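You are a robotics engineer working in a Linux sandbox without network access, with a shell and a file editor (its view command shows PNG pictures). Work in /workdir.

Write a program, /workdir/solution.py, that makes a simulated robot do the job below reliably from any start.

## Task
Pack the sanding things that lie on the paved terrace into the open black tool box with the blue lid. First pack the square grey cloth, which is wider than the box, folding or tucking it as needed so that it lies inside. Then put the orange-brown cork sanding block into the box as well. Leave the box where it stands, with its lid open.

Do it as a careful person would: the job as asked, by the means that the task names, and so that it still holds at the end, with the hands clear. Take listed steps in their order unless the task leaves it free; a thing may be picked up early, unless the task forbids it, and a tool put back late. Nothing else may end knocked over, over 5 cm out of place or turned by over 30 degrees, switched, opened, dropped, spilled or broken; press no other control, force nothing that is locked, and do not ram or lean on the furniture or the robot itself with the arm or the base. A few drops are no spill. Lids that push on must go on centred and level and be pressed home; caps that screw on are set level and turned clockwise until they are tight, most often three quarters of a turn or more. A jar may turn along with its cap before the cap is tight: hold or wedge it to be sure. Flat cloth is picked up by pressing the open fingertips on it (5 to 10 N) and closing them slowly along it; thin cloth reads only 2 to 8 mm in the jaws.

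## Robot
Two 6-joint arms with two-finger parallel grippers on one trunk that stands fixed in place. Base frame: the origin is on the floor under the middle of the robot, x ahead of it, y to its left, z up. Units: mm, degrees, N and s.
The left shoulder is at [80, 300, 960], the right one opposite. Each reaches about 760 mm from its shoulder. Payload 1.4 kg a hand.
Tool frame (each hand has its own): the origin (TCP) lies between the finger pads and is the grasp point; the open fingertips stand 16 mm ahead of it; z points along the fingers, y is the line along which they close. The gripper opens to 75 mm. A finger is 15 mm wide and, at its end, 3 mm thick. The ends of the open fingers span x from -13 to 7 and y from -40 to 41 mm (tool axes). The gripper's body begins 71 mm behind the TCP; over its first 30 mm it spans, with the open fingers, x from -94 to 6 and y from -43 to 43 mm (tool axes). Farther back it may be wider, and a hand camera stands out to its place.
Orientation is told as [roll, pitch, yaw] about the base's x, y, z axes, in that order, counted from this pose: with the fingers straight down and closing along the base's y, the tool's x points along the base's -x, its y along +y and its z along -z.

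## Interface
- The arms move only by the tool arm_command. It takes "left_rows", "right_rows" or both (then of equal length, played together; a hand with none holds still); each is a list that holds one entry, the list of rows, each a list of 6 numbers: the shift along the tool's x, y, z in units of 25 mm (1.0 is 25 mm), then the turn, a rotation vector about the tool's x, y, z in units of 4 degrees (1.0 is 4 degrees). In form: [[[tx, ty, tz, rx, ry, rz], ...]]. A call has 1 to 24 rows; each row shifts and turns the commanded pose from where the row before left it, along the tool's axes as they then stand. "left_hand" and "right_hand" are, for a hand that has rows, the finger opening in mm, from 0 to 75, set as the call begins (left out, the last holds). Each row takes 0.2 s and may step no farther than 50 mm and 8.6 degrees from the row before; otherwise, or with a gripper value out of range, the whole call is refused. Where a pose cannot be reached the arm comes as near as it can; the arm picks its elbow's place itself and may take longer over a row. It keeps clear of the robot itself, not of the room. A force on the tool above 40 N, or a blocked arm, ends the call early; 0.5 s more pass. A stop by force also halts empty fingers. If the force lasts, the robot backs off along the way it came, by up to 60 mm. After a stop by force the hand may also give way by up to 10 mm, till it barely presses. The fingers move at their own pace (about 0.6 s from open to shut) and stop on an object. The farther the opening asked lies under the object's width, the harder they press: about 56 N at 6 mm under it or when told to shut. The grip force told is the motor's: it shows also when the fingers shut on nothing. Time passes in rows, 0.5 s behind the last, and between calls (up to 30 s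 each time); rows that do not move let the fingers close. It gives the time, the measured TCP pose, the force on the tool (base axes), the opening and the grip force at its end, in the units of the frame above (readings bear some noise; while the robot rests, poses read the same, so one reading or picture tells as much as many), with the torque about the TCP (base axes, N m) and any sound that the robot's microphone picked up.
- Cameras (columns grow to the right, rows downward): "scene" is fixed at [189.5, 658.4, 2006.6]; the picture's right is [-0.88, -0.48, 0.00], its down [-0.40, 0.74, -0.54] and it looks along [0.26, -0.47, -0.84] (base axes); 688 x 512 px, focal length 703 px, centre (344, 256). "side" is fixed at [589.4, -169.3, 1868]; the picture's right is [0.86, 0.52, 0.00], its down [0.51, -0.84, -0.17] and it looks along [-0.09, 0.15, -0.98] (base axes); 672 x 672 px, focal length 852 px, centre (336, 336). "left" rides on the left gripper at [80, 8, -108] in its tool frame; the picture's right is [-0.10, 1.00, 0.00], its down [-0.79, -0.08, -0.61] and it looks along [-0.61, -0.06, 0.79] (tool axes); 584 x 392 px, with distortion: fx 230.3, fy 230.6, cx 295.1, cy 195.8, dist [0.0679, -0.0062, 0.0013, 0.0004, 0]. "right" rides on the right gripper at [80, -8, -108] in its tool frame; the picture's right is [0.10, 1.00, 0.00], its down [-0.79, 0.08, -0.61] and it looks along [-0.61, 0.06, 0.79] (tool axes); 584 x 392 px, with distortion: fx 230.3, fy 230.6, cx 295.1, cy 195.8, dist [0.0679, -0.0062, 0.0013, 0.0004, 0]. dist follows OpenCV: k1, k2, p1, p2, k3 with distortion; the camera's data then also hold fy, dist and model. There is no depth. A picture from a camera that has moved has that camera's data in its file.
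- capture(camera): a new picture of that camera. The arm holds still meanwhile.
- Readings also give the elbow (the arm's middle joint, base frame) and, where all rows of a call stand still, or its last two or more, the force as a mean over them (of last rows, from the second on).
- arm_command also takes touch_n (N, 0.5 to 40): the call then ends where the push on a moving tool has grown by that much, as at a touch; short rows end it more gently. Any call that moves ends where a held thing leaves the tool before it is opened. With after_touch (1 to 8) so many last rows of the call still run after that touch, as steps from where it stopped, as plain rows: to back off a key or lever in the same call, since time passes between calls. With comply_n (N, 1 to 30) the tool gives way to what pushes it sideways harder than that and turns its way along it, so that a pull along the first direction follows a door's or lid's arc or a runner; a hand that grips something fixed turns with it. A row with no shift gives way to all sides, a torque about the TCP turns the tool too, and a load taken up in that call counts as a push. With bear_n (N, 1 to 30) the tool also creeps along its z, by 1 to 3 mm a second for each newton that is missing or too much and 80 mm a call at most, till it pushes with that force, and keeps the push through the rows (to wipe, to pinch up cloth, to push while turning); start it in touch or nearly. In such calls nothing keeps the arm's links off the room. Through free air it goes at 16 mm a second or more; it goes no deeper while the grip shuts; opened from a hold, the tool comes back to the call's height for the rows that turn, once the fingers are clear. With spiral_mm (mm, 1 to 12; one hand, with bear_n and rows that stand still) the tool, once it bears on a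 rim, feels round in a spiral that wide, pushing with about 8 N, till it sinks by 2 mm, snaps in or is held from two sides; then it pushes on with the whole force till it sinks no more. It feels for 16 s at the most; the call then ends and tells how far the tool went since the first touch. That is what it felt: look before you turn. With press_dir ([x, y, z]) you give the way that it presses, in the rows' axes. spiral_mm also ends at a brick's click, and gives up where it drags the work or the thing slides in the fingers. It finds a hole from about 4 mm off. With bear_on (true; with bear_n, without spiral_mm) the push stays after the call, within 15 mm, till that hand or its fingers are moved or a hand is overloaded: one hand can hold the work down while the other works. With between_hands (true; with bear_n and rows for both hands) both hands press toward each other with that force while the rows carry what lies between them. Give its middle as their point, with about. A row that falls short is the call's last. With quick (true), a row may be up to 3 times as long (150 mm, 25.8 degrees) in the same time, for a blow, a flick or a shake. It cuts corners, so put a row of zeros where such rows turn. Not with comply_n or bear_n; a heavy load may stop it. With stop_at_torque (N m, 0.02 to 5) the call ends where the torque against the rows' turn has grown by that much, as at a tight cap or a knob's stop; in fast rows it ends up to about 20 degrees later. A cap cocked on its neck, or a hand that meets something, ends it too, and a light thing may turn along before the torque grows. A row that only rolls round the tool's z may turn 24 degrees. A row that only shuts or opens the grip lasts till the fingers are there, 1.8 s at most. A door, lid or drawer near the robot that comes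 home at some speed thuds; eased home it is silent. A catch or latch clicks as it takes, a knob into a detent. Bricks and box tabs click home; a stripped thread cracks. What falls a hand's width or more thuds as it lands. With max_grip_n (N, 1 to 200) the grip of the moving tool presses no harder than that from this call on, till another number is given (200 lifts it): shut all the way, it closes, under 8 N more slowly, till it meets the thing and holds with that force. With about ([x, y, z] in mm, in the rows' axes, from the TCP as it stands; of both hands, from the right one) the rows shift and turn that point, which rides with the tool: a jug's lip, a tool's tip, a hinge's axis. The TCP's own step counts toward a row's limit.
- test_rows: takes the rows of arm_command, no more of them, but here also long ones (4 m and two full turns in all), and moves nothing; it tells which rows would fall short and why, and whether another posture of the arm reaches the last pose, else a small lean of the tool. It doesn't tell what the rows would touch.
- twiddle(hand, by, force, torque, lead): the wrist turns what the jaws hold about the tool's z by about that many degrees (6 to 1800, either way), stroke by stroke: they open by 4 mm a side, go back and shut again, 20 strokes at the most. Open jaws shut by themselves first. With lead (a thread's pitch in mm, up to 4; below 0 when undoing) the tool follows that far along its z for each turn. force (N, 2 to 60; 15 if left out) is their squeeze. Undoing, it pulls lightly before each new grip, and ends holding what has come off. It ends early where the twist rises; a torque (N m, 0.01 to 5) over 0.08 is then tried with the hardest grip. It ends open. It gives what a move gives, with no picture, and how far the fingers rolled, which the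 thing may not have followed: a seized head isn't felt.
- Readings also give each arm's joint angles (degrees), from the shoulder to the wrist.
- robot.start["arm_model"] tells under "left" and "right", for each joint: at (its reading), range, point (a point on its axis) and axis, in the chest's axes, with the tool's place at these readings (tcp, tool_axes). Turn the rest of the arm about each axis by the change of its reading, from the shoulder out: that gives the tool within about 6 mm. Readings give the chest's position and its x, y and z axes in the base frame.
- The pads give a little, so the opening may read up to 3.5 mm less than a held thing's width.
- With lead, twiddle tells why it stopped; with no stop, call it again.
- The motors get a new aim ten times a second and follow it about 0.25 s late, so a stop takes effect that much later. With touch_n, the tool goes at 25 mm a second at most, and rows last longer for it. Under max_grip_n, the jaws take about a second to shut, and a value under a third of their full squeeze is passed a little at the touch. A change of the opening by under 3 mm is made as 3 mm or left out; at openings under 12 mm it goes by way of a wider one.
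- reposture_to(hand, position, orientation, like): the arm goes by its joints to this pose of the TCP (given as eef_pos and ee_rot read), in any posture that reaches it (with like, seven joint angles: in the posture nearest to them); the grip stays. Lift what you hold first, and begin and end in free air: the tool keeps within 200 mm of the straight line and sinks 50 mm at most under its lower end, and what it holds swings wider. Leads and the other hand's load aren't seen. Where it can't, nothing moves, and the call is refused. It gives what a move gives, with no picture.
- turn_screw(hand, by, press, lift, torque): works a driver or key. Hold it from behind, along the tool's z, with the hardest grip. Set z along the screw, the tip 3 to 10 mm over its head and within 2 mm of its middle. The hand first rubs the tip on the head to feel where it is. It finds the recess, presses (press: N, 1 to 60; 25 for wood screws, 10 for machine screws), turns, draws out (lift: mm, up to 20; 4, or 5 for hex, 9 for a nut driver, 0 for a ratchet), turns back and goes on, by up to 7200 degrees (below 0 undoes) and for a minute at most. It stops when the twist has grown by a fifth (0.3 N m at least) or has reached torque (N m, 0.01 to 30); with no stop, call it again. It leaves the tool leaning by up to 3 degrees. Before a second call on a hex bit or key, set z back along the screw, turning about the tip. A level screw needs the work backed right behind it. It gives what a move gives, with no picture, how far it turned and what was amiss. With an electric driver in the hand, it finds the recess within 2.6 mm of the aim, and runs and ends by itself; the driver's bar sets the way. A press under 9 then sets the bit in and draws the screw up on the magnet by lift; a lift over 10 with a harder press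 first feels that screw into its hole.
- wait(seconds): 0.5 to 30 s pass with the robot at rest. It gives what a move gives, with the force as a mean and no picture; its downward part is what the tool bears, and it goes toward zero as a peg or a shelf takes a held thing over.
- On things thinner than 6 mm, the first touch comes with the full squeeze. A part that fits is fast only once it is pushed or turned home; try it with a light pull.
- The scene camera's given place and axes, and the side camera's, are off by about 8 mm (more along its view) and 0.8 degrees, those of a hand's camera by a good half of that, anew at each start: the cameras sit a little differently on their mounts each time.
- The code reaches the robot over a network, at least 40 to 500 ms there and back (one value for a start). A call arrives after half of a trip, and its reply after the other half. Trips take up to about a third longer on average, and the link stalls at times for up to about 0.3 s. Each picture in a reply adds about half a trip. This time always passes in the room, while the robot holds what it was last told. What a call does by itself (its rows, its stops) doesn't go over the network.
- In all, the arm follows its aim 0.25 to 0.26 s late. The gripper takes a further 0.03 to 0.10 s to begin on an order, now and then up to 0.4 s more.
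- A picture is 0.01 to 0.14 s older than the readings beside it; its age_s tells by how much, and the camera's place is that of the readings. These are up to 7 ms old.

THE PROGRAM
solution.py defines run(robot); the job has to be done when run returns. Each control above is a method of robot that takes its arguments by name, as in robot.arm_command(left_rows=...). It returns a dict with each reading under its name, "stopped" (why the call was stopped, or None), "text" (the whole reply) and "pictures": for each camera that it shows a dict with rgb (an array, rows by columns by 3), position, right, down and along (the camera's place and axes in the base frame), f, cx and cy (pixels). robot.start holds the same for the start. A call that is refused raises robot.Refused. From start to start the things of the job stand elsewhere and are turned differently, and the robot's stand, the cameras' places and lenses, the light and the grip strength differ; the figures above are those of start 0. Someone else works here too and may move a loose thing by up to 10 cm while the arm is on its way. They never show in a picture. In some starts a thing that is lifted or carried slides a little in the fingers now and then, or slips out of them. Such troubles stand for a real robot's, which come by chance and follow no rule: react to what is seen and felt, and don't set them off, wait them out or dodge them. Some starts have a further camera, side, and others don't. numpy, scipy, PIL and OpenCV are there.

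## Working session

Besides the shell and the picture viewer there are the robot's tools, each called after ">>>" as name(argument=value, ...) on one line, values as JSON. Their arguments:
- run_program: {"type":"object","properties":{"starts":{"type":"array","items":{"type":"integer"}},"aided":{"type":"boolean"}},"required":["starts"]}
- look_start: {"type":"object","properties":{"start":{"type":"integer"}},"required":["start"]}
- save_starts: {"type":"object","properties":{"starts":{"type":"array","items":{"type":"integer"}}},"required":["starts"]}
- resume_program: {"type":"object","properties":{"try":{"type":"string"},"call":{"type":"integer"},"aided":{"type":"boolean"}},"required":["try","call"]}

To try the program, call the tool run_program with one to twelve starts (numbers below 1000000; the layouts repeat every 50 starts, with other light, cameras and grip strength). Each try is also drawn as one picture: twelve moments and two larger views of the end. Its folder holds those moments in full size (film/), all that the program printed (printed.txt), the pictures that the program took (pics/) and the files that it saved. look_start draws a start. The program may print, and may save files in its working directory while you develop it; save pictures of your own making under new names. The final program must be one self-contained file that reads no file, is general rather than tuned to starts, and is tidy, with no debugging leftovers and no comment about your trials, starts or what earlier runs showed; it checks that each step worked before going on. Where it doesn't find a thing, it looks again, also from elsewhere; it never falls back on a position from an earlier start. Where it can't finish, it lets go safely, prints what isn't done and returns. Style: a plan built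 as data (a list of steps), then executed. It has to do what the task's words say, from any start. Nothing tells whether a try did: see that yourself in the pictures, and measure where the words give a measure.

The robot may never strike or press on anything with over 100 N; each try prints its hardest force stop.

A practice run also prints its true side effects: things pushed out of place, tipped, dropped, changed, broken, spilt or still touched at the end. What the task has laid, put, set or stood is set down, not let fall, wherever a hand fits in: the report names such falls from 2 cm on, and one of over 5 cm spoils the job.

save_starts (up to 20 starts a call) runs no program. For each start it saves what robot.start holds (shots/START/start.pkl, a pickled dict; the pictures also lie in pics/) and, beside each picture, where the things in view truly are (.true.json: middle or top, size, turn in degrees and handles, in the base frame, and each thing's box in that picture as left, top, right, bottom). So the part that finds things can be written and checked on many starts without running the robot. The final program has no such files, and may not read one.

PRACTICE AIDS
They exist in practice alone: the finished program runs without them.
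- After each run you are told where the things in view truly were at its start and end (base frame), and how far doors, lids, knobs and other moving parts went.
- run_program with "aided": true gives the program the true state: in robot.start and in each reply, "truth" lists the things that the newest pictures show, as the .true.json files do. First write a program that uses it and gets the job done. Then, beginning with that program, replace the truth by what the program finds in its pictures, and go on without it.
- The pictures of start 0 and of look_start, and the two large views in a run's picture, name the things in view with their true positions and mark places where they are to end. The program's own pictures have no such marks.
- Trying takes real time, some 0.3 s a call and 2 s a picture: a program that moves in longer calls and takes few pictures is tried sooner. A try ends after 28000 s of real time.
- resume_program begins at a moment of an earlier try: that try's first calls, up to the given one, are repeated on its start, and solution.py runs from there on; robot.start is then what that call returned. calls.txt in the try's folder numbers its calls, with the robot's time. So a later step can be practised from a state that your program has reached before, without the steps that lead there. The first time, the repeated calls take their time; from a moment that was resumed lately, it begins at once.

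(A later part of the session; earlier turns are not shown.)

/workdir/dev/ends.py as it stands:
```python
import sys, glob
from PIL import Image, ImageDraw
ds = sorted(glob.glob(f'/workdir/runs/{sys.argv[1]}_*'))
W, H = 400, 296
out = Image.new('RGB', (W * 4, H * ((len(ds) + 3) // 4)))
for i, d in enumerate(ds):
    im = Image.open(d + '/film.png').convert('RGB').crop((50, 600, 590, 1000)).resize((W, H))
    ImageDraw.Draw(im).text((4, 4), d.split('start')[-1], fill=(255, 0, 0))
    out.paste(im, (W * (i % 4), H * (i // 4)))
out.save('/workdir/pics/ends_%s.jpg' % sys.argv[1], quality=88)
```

View /workdir/pics/ends_040.jpg

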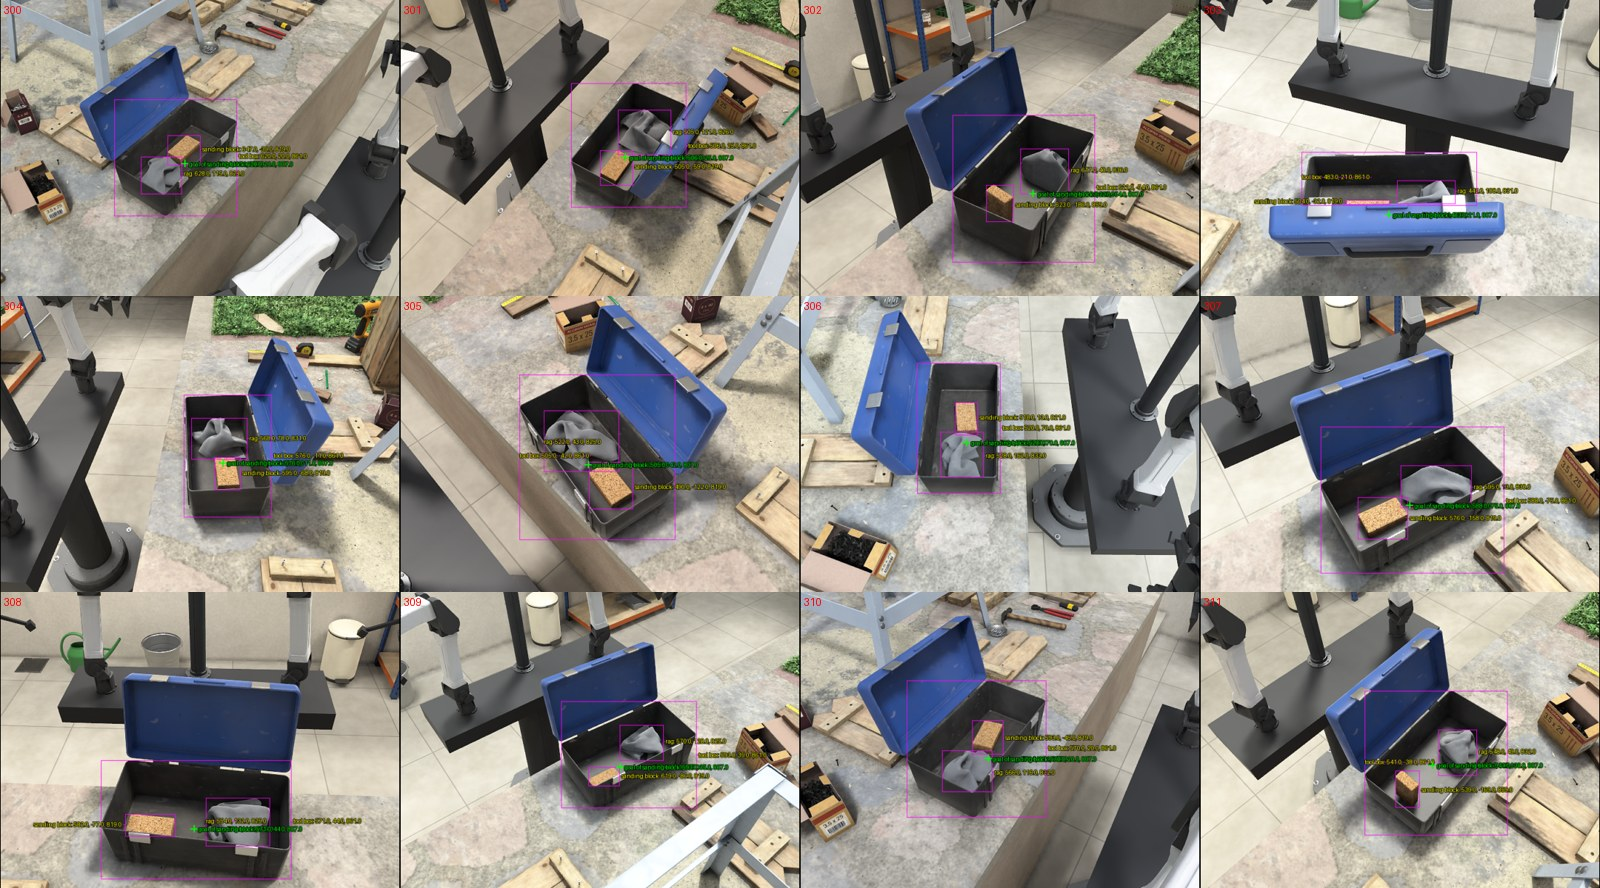

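>>> run_program(starts=[313,315,324,325,326,329,330,332,333,336,347,374])

```text
start 313: the program ran to its end; ended at 320 s after 125 calls; force stops 0; side effects: none; picture: runs/041_start313/film.png
truly, at the start (base frame, mm): rag middle [559.0, 389.0, 803.0], its own corners [[697.0, 524.0, 803.0], [433.0, 528.0, 804.0], [426.0, 261.0, 803.0], [690.0, 258.0, 804.0]], 100% lying open; tool box middle [527.0, 10.0, 861.0], turned 88.0 degrees; sanding block middle [537.0, -375.0, 815.0], turned 76.0 degrees; tool box lid middle [352.0, 15.0, 1017.0], turned to 105.0 degrees (shut 0.0, open 105.0); started screw middle [720.0, -353.0, 845.0], turned -90.0 degrees; brown screw box left flap middle [748.0, 414.0, 910.0], turned to 6.0 degrees (shut 0.0, open 110.0); short batten middle [763.0, -353.0, 827.0], turned 0.0 degrees; pointed picket middle [719.0, -516.0, 809.0], turned -90.0 degrees; brown screw box lock tab middle [803.0, 363.0, 912.0], turned to 22.0 degrees (shut -89.0, open 110.0); started screw middle [808.0, -353.0, 845.0], turned -90.0 degrees; brown screw box middle [813.0, 392.0, 854.0], turned -18.0 degrees; wood chip middle [827.0, 303.0, 801.0], turned -40.0 degrees
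truly, at the end (base frame, mm): rag middle [502.0, 113.0, 836.0], its own corners [[443.0, 79.0, 817.0], [559.0, 78.0, 807.0], [474.0, 130.0, 806.0], [447.0, 69.0, 808.0]], 25% lying open; tool box middle [527.0, 10.0, 861.0], turned 88.0 degrees; sanding block middle [543.0, -101.0, 859.0], turned -5.0 degrees
truly, parts that move: tool box lid turns from 0 (shut) to 105 (open) degrees: 105 at the start, 105 to 105 on the way, 105 at the end; brown screw box left flap turns from 0 (shut) to 110 (open) degrees: 6 at the start, 6 to 6 on the way, 6 at the end; brown screw box lock tab turns from -89 (shut) to 110 (open) degrees: 22 at the start, 22 to 22 on the way, 22 at the end; brown screw box lid turns from 0 (shut) to 170 (open) degrees: 177.2 at the start, 177.2 to 177.2 on the way, 177.2 at the end; brown screw box right flap turns from 0 (shut) to 110 (open) degrees: 14 at the start, 14 to 14 on the way, 14 at the end; tape hook slides from 0 (shut) to 56 (open) mm: 56 at the start, 56 to 56 on the way, 56 at the end
Could not grip the block: the sanding block has been moved
Done: the cloth and the sanding block lie in the tool box.

start 315: the program ran to its end; ended at 217 s after 90 calls; force stops 0; side effects: none; picture: runs/041_start315/film.png
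truly, at the start (base frame, mm): rag middle [509.0, 439.0, 803.0], its own corners [[647.0, 574.0, 803.0], [383.0, 578.0, 804.0], [376.0, 311.0, 803.0], [640.0, 308.0, 804.0]], 100% lying open; tool box middle [485.0, 80.0, 861.0], turned 103.0 degrees; sanding block middle [488.0, -241.0, 815.0], turned -52.0 degrees; short batten middle [713.0, -303.0, 827.0], turned 0.0 degrees; pointed picket middle [669.0, -466.0, 809.0], turned -90.0 degrees; brown screw box left flap middle [698.0, 464.0, 910.0], turned to 6.0 degrees (shut 0.0, open 110.0); wood chip middle [678.0, 304.0, 801.0], turned 10.0 degrees; tool box lid middle [315.0, 40.0, 1017.0], turned to 105.0 degrees (shut 0.0, open 105.0); brown screw box middle [763.0, 442.0, 854.0], turned -18.0 degrees; pointed picket middle [758.0, -466.0, 809.0], turned -90.0 degrees; wood chip middle [777.0, 353.0, 801.0], turned -40.0 degrees
truly, at the end (base frame, mm): rag middle [460.0, 176.0, 830.0], its own corners [[481.0, 122.0, 807.0], [460.0, 183.0, 807.0], [435.0, 246.0, 808.0], [454.0, 146.0, 808.0]], 25% lying open; tool box middle [485.0, 80.0, 861.0], turned 103.0 degrees; sanding block middle [509.0, -32.0, 859.0], turned -166.0 degrees
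truly, parts that move: brown screw box left flap turns from 0 (shut) to 110 (open) degrees: 6 at the start, 6 to 6 on the way, 6 at the end; tool box lid turns from 0 (shut) to 105 (open) degrees: 105 at the start, 105 to 105 on the way, 105 at the end; brown screw box lock tab turns from -89 (shut) to 110 (open) degrees: 22 at the start, 22 to 22 on the way, 22 at the end; brown screw box lid turns from 0 (shut) to 170 (open) degrees: 177.2 at the start, 177.2 to 177.2 on the way, 177.2 at the end; brown screw box right flap turns from 0 (shut) to 110 (open) degrees: 14 at the start, 14 to 14 on the way, 14 at the end; inner tape length slides from 0 (shut) to 56 (open) mm: 56 at the start, 56 to 56 on the way, 56 at the end
Done: the cloth and the sanding block lie in the tool box.

start 324: the program ran to its end; ended at 329 s after 121 calls; force stops 0; side effects: none; picture: runs/041_start324/film.png
truly, at the start (base frame, mm): rag middle [559.0, 389.0, 803.0], its own corners [[697.0, 524.0, 803.0], [433.0, 528.0, 804.0], [426.0, 261.0, 803.0], [690.0, 258.0, 804.0]], 100% lying open; tool box middle [542.0, 29.0, 861.0], turned 100.0 degrees; sanding block middle [595.0, -263.0, 815.0], turned -60.0 degrees; tool box lid middle [370.0, -1.0, 1017.0], turned to 105.0 degrees (shut 0.0, open 105.0); started screw middle [720.0, -353.0, 845.0], turned -90.0 degrees; brown screw box left flap middle [748.0, 414.0, 910.0], turned to 6.0 degrees (shut 0.0, open 110.0); short batten middle [763.0, -353.0, 827.0], turned 0.0 degrees; pointed picket middle [719.0, -516.0, 809.0], turned -90.0 degrees; brown screw box lock tab middle [803.0, 363.0, 912.0], turned to 22.0 degrees (shut -89.0, open 110.0); brown screw box middle [813.0, 392.0, 854.0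], turned -18.0 degrees; wood chip middle [827.0, 303.0, 801.0], turned -40.0 degrees
truly, at the end (base frame, mm): rag middle [527.0, 124.0, 833.0], its own corners [[618.0, 123.0, 807.0], [543.0, 122.0, 807.0], [476.0, 149.0, 807.0], [449.0, 154.0, 823.0]], 27% lying open; tool box middle [542.0, 29.0, 861.0], turned 100.0 degrees; sanding block middle [537.0, -125.0, 859.0], turned -169.0 degrees
truly, parts that move: tool box lid turns from 0 (shut) to 105 (open) degrees: 105 at the start, 105 to 105 on the way, 105 at the end; brown screw box left flap turns from 0 (shut) to 110 (open) degrees: 6 at the start, 6 to 6 on the way, 6 at the end; brown screw box lock tab turns from -89 (shut) to 110 (open) degrees: 22 at the start, 22 to 22 on the way, 22 at the end; brown screw box lid turns from 0 (shut) to 170 (open) degrees: 177.2 at the start, 177.2 to 177.2 on the way, 177.2 at the end; brown screw box right flap turns from 0 (shut) to 110 (open) degrees: 14 at the start, 14 to 14 on the way, 14 at the end; tape hook slides from 0 (shut) to 56 (open) mm: 56 at the start, 56 to 56 on the way, 56 at the end; outer tape length slides from 0 (shut) to 56 (open) mm: 56 at the start, 56 to 56 on the way, 56 at the end; inner tape length slides from 0 (shut) to 56 (open) mm: 56 at the start, 56 to 56 on the way, 56 at the end
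Done: the cloth and the sanding block lie in the tool box.

start 325: the program ran to its end; ended at 253 s after 108 calls; force stops 0; side effects: none; picture: runs/041_start325/film.png
truly, at the start (base frame, mm): rag middle [609.0, 389.0, 803.0], its own corners [[747.0, 524.0, 803.0], [483.0, 528.0, 804.0], [476.0, 261.0, 803.0], [740.0, 258.0, 804.0]], 100% lying open; tool box middle [606.0, -54.0, 861.0], turned -92.0 degrees; sanding block middle [574.0, -355.0, 815.0], turned 109.0 degrees; started screw middle [770.0, -353.0, 845.0], turned -90.0 degrees; wood chip middle [778.0, 254.0, 801.0], turned 10.0 degrees; brown screw box left flap middle [798.0, 414.0, 910.0], turned to 6.0 degrees (shut 0.0, open 110.0); short batten middle [813.0, -353.0, 827.0], turned 0.0 degrees; pointed picket middle [769.0, -516.0, 809.0], turned -90.0 degrees
truly, at the end (base frame, mm): rag middle [616.0, 46.0, 832.0], its own corners [[700.0, 5.0, 807.0], [659.0, 121.0, 808.0], [533.0, 58.0, 807.0], [581.0, 14.0, 808.0]], 26% lying open; tool box middle [606.0, -54.0, 861.0], turned -92.0 degrees; sanding block middle [622.0, -99.0, 819.0], turned 81.0 degrees
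truly, parts that move: brown screw box left flap turns from 0 (shut) to 110 (open) degrees: 6 at the start, 6 to 6 on the way, 6 at the end; brown screw box lock tab turns from -89 (shut) to 110 (open) degrees: 22 at the start, 22 to 22 on the way, 22 at the end; tool box lid turns from 0 (shut) to 105 (open) degrees: 105 at the start, 105 to 105 on the way, 105 at the end; brown screw box lid turns from 0 (shut) to 170 (open) degrees: 177.2 at the start, 177.2 to 177.2 on the way, 177.2 at the end; brown screw box right flap turns from 0 (shut) to 110 (open) degrees: 14 at the start, 14 to 14 on the way, 14 at the end; tape hook slides from 0 (shut) to 56 (open) mm: 56 at the start, 56 to 56 on the way, 56 at the end
Could not slide the block into easy reach: the sanding block has been moved
Done: the cloth and the sanding block lie in the tool box.

start 326: the program ran to its end; ended at 216 s after 98 calls; force stops 0; side effects: none; picture: runs/041_start326/film.png
truly, at the start (base frame, mm): rag middle [609.0, 389.0, 803.0], its own corners [[747.0, 524.0, 803.0], [483.0, 528.0, 804.0], [476.0, 261.0, 803.0], [740.0, 258.0, 804.0]], 100% lying open; tool box middle [604.0, -111.0, 861.0], turned 0.0 degrees; sanding block middle [506.0, -346.0, 815.0], turned -180.0 degrees; tool box lid middle [604.0, 64.0, 1017.0], turned to 105.0 degrees (shut 0.0, open 105.0); started screw middle [770.0, -353.0, 845.0], turned -90.0 degrees; brown screw box left flap middle [798.0, 414.0, 910.0], turned to 6.0 degrees (shut 0.0, open 110.0); short batten middle [813.0, -353.0, 827.0], turned 0.0 degrees; pointed picket middle [769.0, -516.0, 809.0], turned -90.0 degrees
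truly, at the end (base frame, mm): rag middle [616.0, -108.0, 830.0], its own corners [[681.0, -19.0, 809.0], [633.0, -67.0, 808.0], [594.0, -166.0, 807.0], [622.0, -188.0, 817.0]], 26% lying open; tool box middle [604.0, -111.0, 861.0], turned 0.0 degrees; sanding block middle [486.0, -87.0, 819.0], turned 164.0 degrees
truly, parts that move: tool box lid turns from 0 (shut) to 105 (open) degrees: 105 at the start, 105 to 105 on the way, 105 at the end; brown screw box left flap turns from 0 (shut) to 110 (open) degrees: 6 at the start, 6 to 6 on the way, 6 at the end; brown screw box lock tab turns from -89 (shut) to 110 (open) degrees: 22 at the start, 22 to 22 on the way, 22 at the end; brown screw box lid turns from 0 (shut) to 170 (open) degrees: 177.2 at the start, 177.2 to 177.2 on the way, 177.2 at the end; brown screw box right flap turns from 0 (shut) to 110 (open) degrees: 14 at the start, 14 to 14 on the way, 14 at the end; tape hook slides from 0 (shut) to 56 (open) mm: 56 at the start, 56 to 56 on the way, 56 at the end; outer tape length slides from 0 (shut) to 56 (open) mm: 56 at the start, 56 to 56 on the way, 56 at the end
Done: the cloth and the sanding block lie in the tool box.

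start 329: the program ran to its end; ended at 275 s after 105 calls; force stops 0; side effects: sanding block was let fall 3 cm into its place; picture: runs/041_start329/film.png
truly, at the start (base frame, mm): rag middle [459.0, 389.0, 803.0], its own corners [[597.0, 524.0, 803.0], [333.0, 528.0, 804.0], [326.0, 261.0, 803.0], [590.0, 258.0, 804.0]], 100% lying open; tool box middle [500.0, 13.0, 861.0], turned 92.0 degrees; sanding block middle [336.0, -298.0, 815.0], turned -43.0 degrees; wood chip middle [628.0, 254.0, 801.0], turned 10.0 degrees; short batten middle [663.0, -353.0, 827.0], turned 0.0 degrees; brown screw box left flap middle [648.0, 414.0, 910.0], turned to 6.0 degrees (shut 0.0, open 110.0); pointed picket middle [619.0, -516.0, 809.0], turned -90.0 degrees; brown screw box lock tab middle [703.0, 363.0, 912.0], turned to 22.0 degrees (shut -89.0, open 110.0); tool box lid middle [325.0, 7.0, 1017.0], turned to 105.0 degrees (shut 0.0, open 105.0); brown screw box middle [713.0, 392.0, 854.0], turned -18.0 degrees; wood chip middle [727.0, 303.0, 801.0], turned -40.0 degrees; pointed picket middle [708.0, -516.0, 809.0], turned -90.0 degrees; brown screw box lid middle [738.0, 470.0, 913.0], turned to 177.2 degrees (shut 0.0, open 170.0); brown screw box right flap middle [778.0, 370.0, 912.0], turned to 14.0 degrees (shut 0.0, open 110.0); wood chip middle [619.0, 617.0, 801.0], turned 25.0 degrees; stray black screw middle [822.0, 262.0, 802.0], turned 39.0 degrees
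truly, at the end (base frame, mm): rag middle [511.0, 119.0, 829.0], its own corners [[554.0, 78.0, 807.0], [531.0, 71.0, 807.0], [452.0, 143.0, 807.0], [432.0, 165.0, 820.0]], 25% lying open; tool box middle [500.0, 13.0, 861.0], turned 92.0 degrees; sanding block middle [517.0, -98.0, 819.0], turned 90.0 degrees
truly, parts that move: brown screw box left flap turns from 0 (shut) to 110 (open) degrees: 6 at the start, 6 to 6 on the way, 6 at the end; brown screw box lock tab turns from -89 (shut) to 110 (open) degrees: 22 at the start, 22 to 22 on the way, 22 at the end; tool box lid turns from 0 (shut) to 105 (open) degrees: 105 at the start, 105 to 105 on the way, 105 at the end; brown screw box lid turns from 0 (shut) to 170 (open) degrees: 177.2 at the start, 177.2 to 177.2 on the way, 177.2 at the end; brown screw box right flap turns from 0 (shut) to 110 (open) degrees: 14 at the start, 14 to 14 on the way, 14 at the end; tape hook slides from 0 (shut) to 56 (open) mm: 56 at the start, 56 to 56 on the way, 56 at the end; outer tape length slides from 0 (shut) to 56 (open) mm: 56 at the start, 56 to 56 on the way, 56 at the end; middle tape length slides from 0 (shut) to 56 (open) mm: 56 at the start, 56 to 56 on the way, 56 at the end
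Could not set the block down in the box: it did not get down to the box's floor
Done: the cloth and the sanding block lie in the tool box.

start 330: the program ran to its end; ended at 330 s after 133 calls; force stops 0; side effects: none; picture: runs/041_start330/film.png
truly, at the start (base frame, mm): rag middle [559.0, 389.0, 803.0], its own corners [[697.0, 524.0, 803.0], [433.0, 528.0, 804.0], [426.0, 261.0, 803.0], [690.0, 258.0, 804.0]], 100% lying open; tool box middle [537.0, 19.0, 861.0], turned 87.0 degrees; sanding block middle [567.0, -280.0, 815.0], turned -56.0 degrees; tool box lid middle [363.0, 29.0, 1017.0], turned to 105.0 degrees (shut 0.0, open 105.0); started screw middle [720.0, -353.0, 845.0], turned -90.0 degrees; brown screw box left flap middle [748.0, 414.0, 910.0], turned to 6.0 degrees (shut 0.0, open 110.0); short batten middle [763.0, -353.0, 827.0], turned 0.0 degrees; pointed picket middle [719.0, -516.0, 809.0], turned -90.0 degrees; brown screw box lock tab middle [803.0, 363.0, 912.0], turned to 22.0 degrees (shut -89.0, open 110.0); started screw middle [808.0, -353.0, 845.0], turned -90.0 degrees; brown screw box middle [813.0, 392.0, 854.0], turned -18.0 degrees; wood chip middle [827.0, 303.0, 801.0], turned -40.0 degrees
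truly, at the end (base frame, mm): rag middle [534.0, 125.0, 830.0], its own corners [[474.0, 92.0, 823.0], [545.0, 67.0, 806.0], [485.0, 132.0, 810.0], [453.0, 127.0, 829.0]], 22% lying open; tool box middle [537.0, 19.0, 861.0], turned 87.0 degrees; sanding block middle [554.0, -96.0, 819.0], turned 87.0 degrees
truly, parts that move: tool box lid turns from 0 (shut) to 105 (open) degrees: 105 at the start, 105 to 105 on the way, 105 at the end; brown screw box left flap turns from 0 (shut) to 110 (open) degrees: 6 at the start, 6 to 6 on the way, 6 at the end; brown screw box lock tab turns from -89 (shut) to 110 (open) degrees: 22 at the start, 22 to 22 on the way, 22 at the end; brown screw box lid turns from 0 (shut) to 170 (open) degrees: 177.2 at the start, 177.2 to 177.2 on the way, 177.2 at the end; brown screw box right flap turns from 0 (shut) to 110 (open) degrees: 14 at the start, 14 to 14 on the way, 14 at the end; tape hook slides from 0 (shut) to 56 (open) mm: 56 at the start, 56 to 56 on the way, 56 at the end; outer tape length slides from 0 (shut) to 56 (open) mm: 56 at the start, 56 to 56 on the way, 56 at the end; middle tape length slides from 0 (shut) to 56 (open) mm: 56 at the start, 56 to 56 on the way, 56 at the end
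Could not lift the block: stopped in row 7 (right hand): the held thing left the tool; the commanded pose is now the measured one
Could not see that the block lies inside: it is not in the box
Could not grip the block: the sanding block has been moved
Done: the cloth and the sanding block lie in the tool box.

start 332: the program ran to its end; ended at 269 s after 106 calls; force stops 0; side effects: none; picture: runs/041_start332/film.png
truly, at the start (base frame, mm): rag middle [559.0, 389.0, 803.0], its own corners [[697.0, 524.0, 803.0], [433.0, 528.0, 804.0], [426.0, 261.0, 803.0], [690.0, 258.0, 804.0]], 100% lying open; tool box middle [570.0, 20.0, 861.0], turned -90.0 degrees; sanding block middle [573.0, -245.0, 815.0], turned -4.0 degrees; started screw middle [720.0, -353.0, 845.0], turned -90.0 degrees; brown screw box left flap middle [748.0, 414.0, 910.0], turned to 6.0 degrees (shut 0.0, open 110.0); short batten middle [763.0, -353.0, 827.0], turned 0.0 degrees; pointed picket middle [719.0, -516.0, 809.0], turned -90.0 degrees; brown screw box lock tab middle [803.0, 363.0, 912.0], turned to 22.0 degrees (shut -89.0, open 110.0); started screw middle [808.0, -353.0, 845.0], turned -90.0 degrees; brown screw box middle [813.0, 392.0, 854.0], turned -18.0 degrees; wood chip middle [827.0, 303.0, 801.0], turned -40.0 degrees
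truly, at the end (base frame, mm): rag middle [576.0, 110.0, 831.0], its own corners [[585.0, -5.0, 806.0], [577.0, 156.0, 806.0], [523.0, 189.0, 807.0], [574.0, 95.0, 807.0]], 26% lying open; tool box middle [570.0, 20.0, 861.0], turned -90.0 degrees; sanding block middle [575.0, -44.0, 821.0], turned -89.0 degrees
truly, parts that move: brown screw box left flap turns from 0 (shut) to 110 (open) degrees: 6 at the start, 6 to 6 on the way, 6 at the end; brown screw box lock tab turns from -89 (shut) to 110 (open) degrees: 22 at the start, 22 to 22 on the way, 22 at the end; tool box lid turns from 0 (shut) to 105 (open) degrees: 105 at the start, 105 to 105 on the way, 105 at the end; brown screw box lid turns from 0 (shut) to 170 (open) degrees: 177.2 at the start, 177.2 to 177.2 on the way, 177.2 at the end; brown screw box right flap turns from 0 (shut) to 110 (open) degrees: 14 at the start, 14 to 14 on the way, 14 at the end; tape hook slides from 0 (shut) to 56 (open) mm: 56 at the start, 56 to 56 on the way, 56 at the end; middle tape length slides from 0 (shut) to 56 (open) mm: 56 at the start, 56 to 56 on the way, 56 at the end; inner tape length slides from 0 (shut) to 56 (open) mm: 56 at the start, 56 to 56 on the way, 56 at the end
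Done: the cloth and the sanding block lie in the tool box.

start 333: the program ran to its end; ended at 237 s after 91 calls; force stops 0; side effects: none; picture: runs/041_start333/film.png
truly, at the start (base frame, mm): rag middle [609.0, 389.0, 803.0], its own corners [[747.0, 524.0, 803.0], [483.0, 528.0, 804.0], [476.0, 261.0, 803.0], [740.0, 258.0, 804.0]], 100% lying open; tool box middle [607.0, 37.0, 861.0], turned 83.0 degrees; sanding block middle [632.0, -278.0, 815.0], turned -137.0 degrees; tool box lid middle [434.0, 57.0, 1017.0], turned to 105.0 degrees (shut 0.0, open 105.0); started screw middle [770.0, -353.0, 845.0], turned -90.0 degrees; short batten middle [813.0, -353.0, 827.0], turned 0.0 degrees; pointed picket middle [769.0, -516.0, 809.0], turned -90.0 degrees
truly, at the end (base frame, mm): rag middle [581.0, 136.0, 835.0], its own corners [[647.0, 92.0, 815.0], [640.0, 90.0, 808.0], [601.0, 163.0, 807.0], [540.0, 171.0, 812.0]], 23% lying open; tool box middle [607.0, 37.0, 861.0], turned 83.0 degrees; sanding block middle [637.0, -95.0, 819.0], turned -95.0 degrees
truly, parts that move: tool box lid turns from 0 (shut) to 105 (open) degrees: 105 at the start, 105 to 105 on the way, 105 at the end; brown screw box left flap turns from 0 (shut) to 110 (open) degrees: 6 at the start, 6 to 6 on the way, 6 at the end; brown screw box lock tab turns from -89 (shut) to 110 (open) degrees: 22 at the start, 22 to 22 on the way, 22 at the end; brown screw box lid turns from 0 (shut) to 170 (open) degrees: 177.2 at the start, 177.2 to 177.2 on the way, 177.2 at the end; brown screw box right flap turns from 0 (shut) to 110 (open) degrees: 14 at the start, 14 to 14 on the way, 14 at the end; tape hook slides from 0 (shut) to 56 (open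) mm: 56 at the start, 56 to 56 on the way, 56 at the end; inner tape length slides from 0 (shut) to 56 (open) mm: 56 at the start, 56 to 56 on the way, 56 at the end
Done: the cloth and the sanding block lie in the tool box.

start 336: the program ran to its end; ended at 240 s after 103 calls; force stops 0; side effects: none; picture: runs/041_start336/film.png
truly, at the start (base frame, mm): rag middle [559.0, 389.0, 803.0], its own corners [[697.0, 524.0, 803.0], [433.0, 528.0, 804.0], [426.0, 261.0, 803.0], [690.0, 258.0, 804.0]], 100% lying open; tool box middle [570.0, 20.0, 861.0], turned -90.0 degrees; sanding block middle [565.0, -245.0, 815.0], turned -172.0 degrees; brown screw box left flap middle [748.0, 414.0, 910.0], turned to 6.0 degrees (shut 0.0, open 110.0); pointed picket middle [719.0, -516.0, 809.0], turned -90.0 degrees; brown screw box lock tab middle [803.0, 363.0, 912.0], turned to 22.0 degrees (shut -89.0, open 110.0); brown screw box middle [813.0, 392.0, 854.0], turned -18.0 degrees
truly, at the end (base frame, mm): rag middle [571.0, 116.0, 826.0], its own corners [[625.0, 77.0, 811.0], [603.0, 183.0, 806.0], [479.0, 108.0, 808.0], [535.0, 108.0, 807.0]], 30% lying open; tool box middle [570.0, 20.0, 861.0], turned -90.0 degrees; sanding block middle [585.0, -33.0, 819.0], turned 87.0 degrees
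truly, parts that move: brown screw box left flap turns from 0 (shut) to 110 (open) degrees: 6 at the start, 6 to 6 on the way, 6 at the end; brown screw box lock tab turns from -89 (shut) to 110 (open) degrees: 22 at the start, 22 to 22 on the way, 22 at the end; tool box lid turns from 0 (shut) to 105 (open) degrees: 105 at the start, 105 to 105 on the way, 105 at the end; brown screw box lid turns from 0 (shut) to 170 (open) degrees: 177.2 at the start, 177.2 to 177.2 on the way, 177.2 at the end; brown screw box right flap turns from 0 (shut) to 110 (open) degrees: 14 at the start, 14 to 14 on the way, 14 at the end; tape hook slides from 0 (shut) to 56 (open) mm: 56 at the start, 56 to 56 on the way, 56 at the end; middle tape length slides from 0 (shut) to 56 (open) mm: 56 at the start, 56 to 56 on the way, 56 at the end; inner tape length slides from 0 (shut) to 56 (open) mm: 56 at the start, 56 to 56 on the way, 56 at the end
Done: the cloth and the sanding block lie in the tool box.

start 347: the program ran to its end; ended at 226 s after 94 calls; force stops 0; side effects: none; picture: runs/041_start347/film.png
truly, at the start (base frame, mm): rag middle [559.0, 389.0, 803.0], its own corners [[697.0, 524.0, 803.0], [433.0, 528.0, 804.0], [426.0, 261.0, 803.0], [690.0, 258.0, 804.0]], 100% lying open; tool box middle [558.0, 14.0, 861.0], turned 89.0 degrees; sanding block middle [490.0, -305.0, 815.0], turned -11.0 degrees; tool box lid middle [383.0, 16.0, 1017.0], turned to 105.0 degrees (shut 0.0, open 105.0); started screw middle [720.0, -353.0, 845.0], turned -90.0 degrees; wood chip middle [728.0, 254.0, 801.0], turned 10.0 degrees; brown screw box left flap middle [748.0, 414.0, 910.0], turned to 6.0 degrees (shut 0.0, open 110.0); short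 batten middle [763.0, -353.0, 827.0], turned 0.0 degrees; pointed picket middle [719.0, -516.0, 809.0], turned -90.0 degrees; brown screw box lock tab middle [803.0, 363.0, 912.0], turned to 22.0 degrees (shut -89.0, open 110.0); started screw middle [808.0, -353.0, 845.0], turned -90.0 degrees; brown screw box middle [813.0, 392.0, 854.0], turned -18.0 degrees; wood chip middle [827.0, 303.0, 801.0], turned -40.0 degrees
truly, at the end (base frame, mm): rag middle [569.0, 108.0, 831.0], its own corners [[611.0, 61.0, 807.0], [593.0, 59.0, 808.0], [538.0, 122.0, 807.0], [494.0, 146.0, 836.0]], 20% lying open; tool box middle [558.0, 14.0, 861.0], turned 89.0 degrees; sanding block middle [590.0, -98.0, 819.0], turned 90.0 degrees
truly, parts that move: tool box lid turns from 0 (shut) to 105 (open) degrees: 105 at the start, 105 to 105 on the way, 105 at the end; brown screw box left flap turns from 0 (shut) to 110 (open) degrees: 6 at the start, 6 to 6 on the way, 6 at the end; brown screw box lock tab turns from -89 (shut) to 110 (open) degrees: 22 at the start, 22 to 22 on the way, 22 at the end; brown screw box lid turns from 0 (shut) to 170 (open) degrees: 177.2 at the start, 177.2 to 177.2 on the way, 177.2 at the end; brown screw box right flap turns from 0 (shut) to 110 (open) degrees: 14 at the start, 14 to 14 on the way, 14 at the end; tape hook slides from 0 (shut) to 56 (open) mm: 56 at the start, 56 to 56 on the way, 56 at the end; outer tape length slides from 0 (shut) to 56 (open) mm: 56 at the start, 56 to 56 on the way, 56 at the end; middle tape length slides from 0 (shut) to 56 (open) mm: 56 at the start, 56 to 56 on the way, 56 at the end
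Done: the cloth and the sanding block lie in the tool box.

start 374: the program ran to its end; ended at 352 s after 123 calls; force stops 0; side effects: none; picture: runs/041_start374/film.png
truly, at the start (base frame, mm): rag middle [559.0, 389.0, 803.0], its own corners [[697.0, 524.0, 803.0], [433.0, 528.0, 804.0], [426.0, 261.0, 803.0], [690.0, 258.0, 804.0]], 100% lying open; tool box middle [542.0, 29.0, 861.0], turned 100.0 degrees; sanding block middle [595.0, -263.0, 815.0], turned -60.0 degrees; tool box lid middle [370.0, -1.0, 1017.0], turned to 105.0 degrees (shut 0.0, open 105.0); started screw middle [720.0, -353.0, 845.0], turned -90.0 degrees; brown screw box left flap middle [748.0, 414.0, 910.0], turned to 6.0 degrees (shut 0.0, open 110.0); short batten middle [763.0, -353.0, 827.0], turned 0.0 degrees; pointed picket middle [719.0, -516.0, 809.0], turned -90.0 degrees; brown screw box lock tab middle [803.0, 363.0, 912.0], turned to 22.0 degrees (shut -89.0, open 110.0); brown screw box middle [813.0, 392.0, 854.0], turned -18.0 degrees; wood chip middle [827.0, 303.0, 801.0], turned -40.0 degrees
truly, at the end (base frame, mm): rag middle [539.0, 132.0, 826.0], its own corners [[583.0, 63.0, 809.0], [546.0, 116.0, 809.0], [479.0, 175.0, 807.0], [450.0, 96.0, 808.0]], 27% lying open; tool box middle [542.0, 29.0, 861.0], turned 100.0 degrees; sanding block middle [590.0, -68.0, 859.0], turned -169.0 degrees
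truly, parts that move: tool box lid turns from 0 (shut) to 105 (open) degrees: 105 at the start, 105 to 105 on the way, 105 at the end; brown screw box left flap turns from 0 (shut) to 110 (open) degrees: 6 at the start, 6 to 6 on the way, 6 at the end; brown screw box lock tab turns from -89 (shut) to 110 (open) degrees: 22 at the start, 22 to 22 on the way, 22 at the end; brown screw box lid turns from 0 (shut) to 170 (open) degrees: 177.2 at the start, 177.2 to 177.2 on the way, 177.2 at the end; brown screw box right flap turns from 0 (shut) to 110 (open) degrees: 14 at the start, 14 to 14 on the way, 14 at the end; tape hook slides from 0 (shut) to 56 (open) mm: 56 at the start, 56 to 56 on the way, 56 at the end
Done: the cloth and the sanding block lie in the tool box.
```

```bash
cd /workdir && python dev/ends.py 041 && cmp solution.py runs/041_start374/solution.py && echo same && sed -n 1,30p solution.py && grep -n -i "trial\|earlier run\|start [0-9]\|debug\|pickle\|imwrite" solution.py; ls runs/041_start329/pics/*.png | tail -14 | xargs -n1 basename | tr '\n' ' '
```

```text
same
"""Pack the grey cloth, then the cork sanding block, into the open tool box.

Lengths are in mm and angles in radians, in the base frame unless said otherwise.
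"""
import copy
from collections import namedtuple
from contextlib import suppress

import cv2
import numpy as np
from scipy import ndimage
from scipy.optimize import least_squares, minimize
from scipy.spatial import ConvexHull
from scipy.spatial.transform import Rotation

DEG = np.pi / 180
UP = np.array([0.0, 0.0, 1.0])
STILL = np.zeros(3)
FINGERS_DOWN = np.diag([-1.0, 1.0, -1.0])
RANDOM = np.random.default_rng(0)

TERRACE = 800.0                              # height of the paving
TUB = np.array([200.0, 102.0, 120.0])        # half length, half width, height
TUB_FLOOR = 4.0
HINGE = np.array([0.0, 106.0, 124.0])        # in the box's frame
LID = np.array([201.5, 105.0, 57.0])         # half length, half width, depth
LID_ANGLE = 105 * DEG
BLOCK = np.array([55.0, 31.0, 15.0])         # half sizes
CLOTH_SIDE = 265.0
OPEN = 75.0
111:        trial = np.clip(pool + step, low, high)
112:        trial_value = cost(trial)
113:        better = trial_value < value
114:        pool[better], value[better] = trial[better], trial_value[better]
088_right.png 090_right.png 092_right.png 097_side.png 098_scene.png 099_right.png 103_right.png 112_side.png 113_scene.png 114_right.png 116_right.png 129_right.png 131_side.png 132_scene.png 
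```

View /workdir/pics/ends_041.jpg

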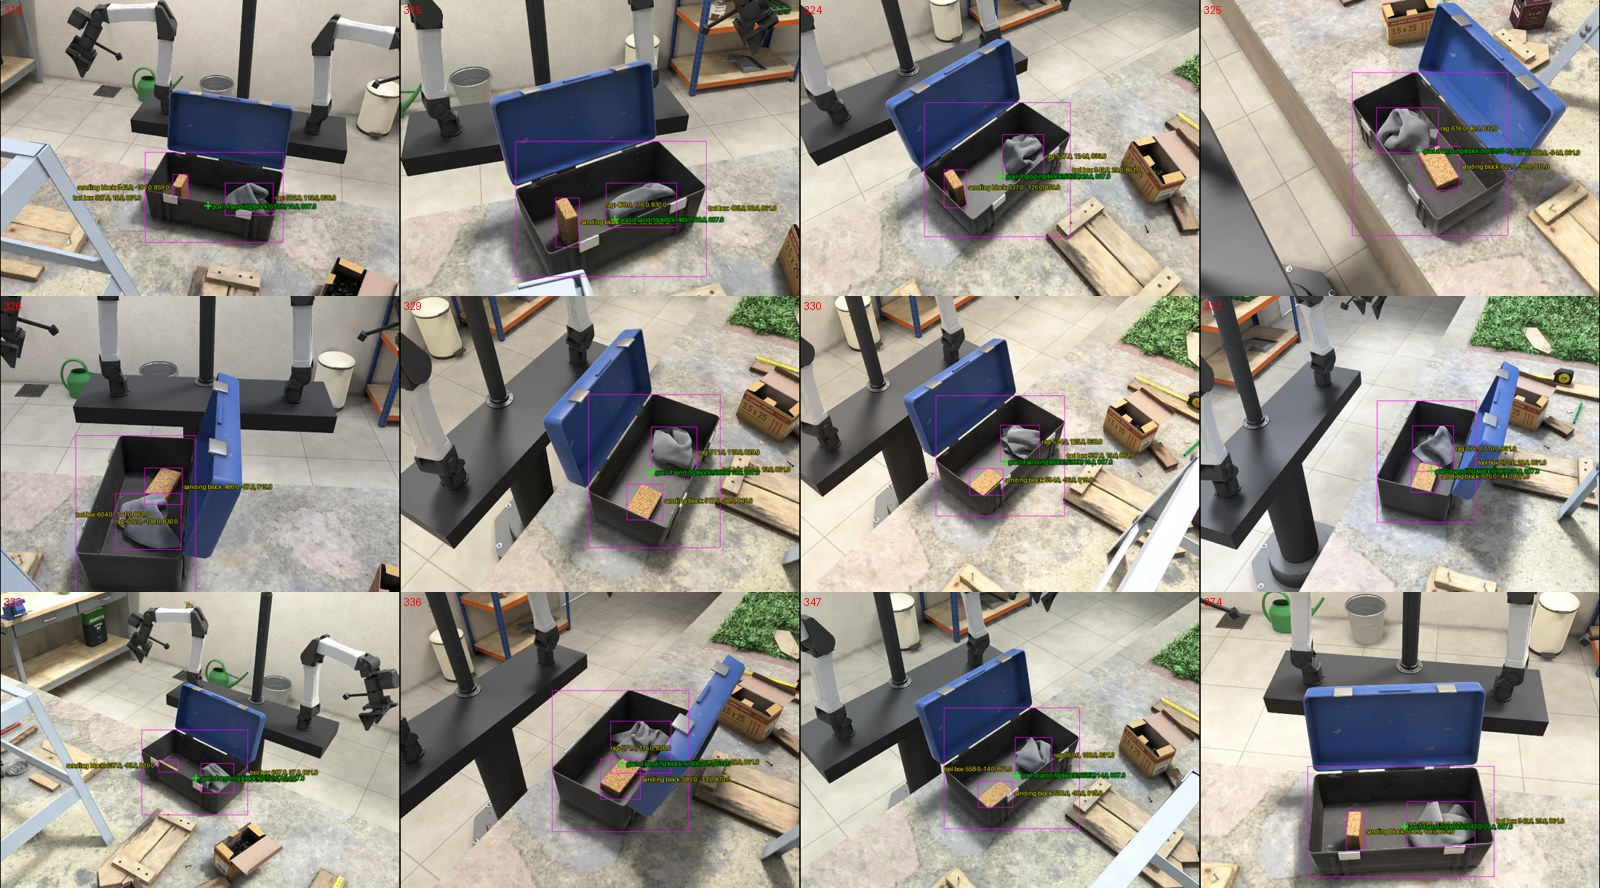

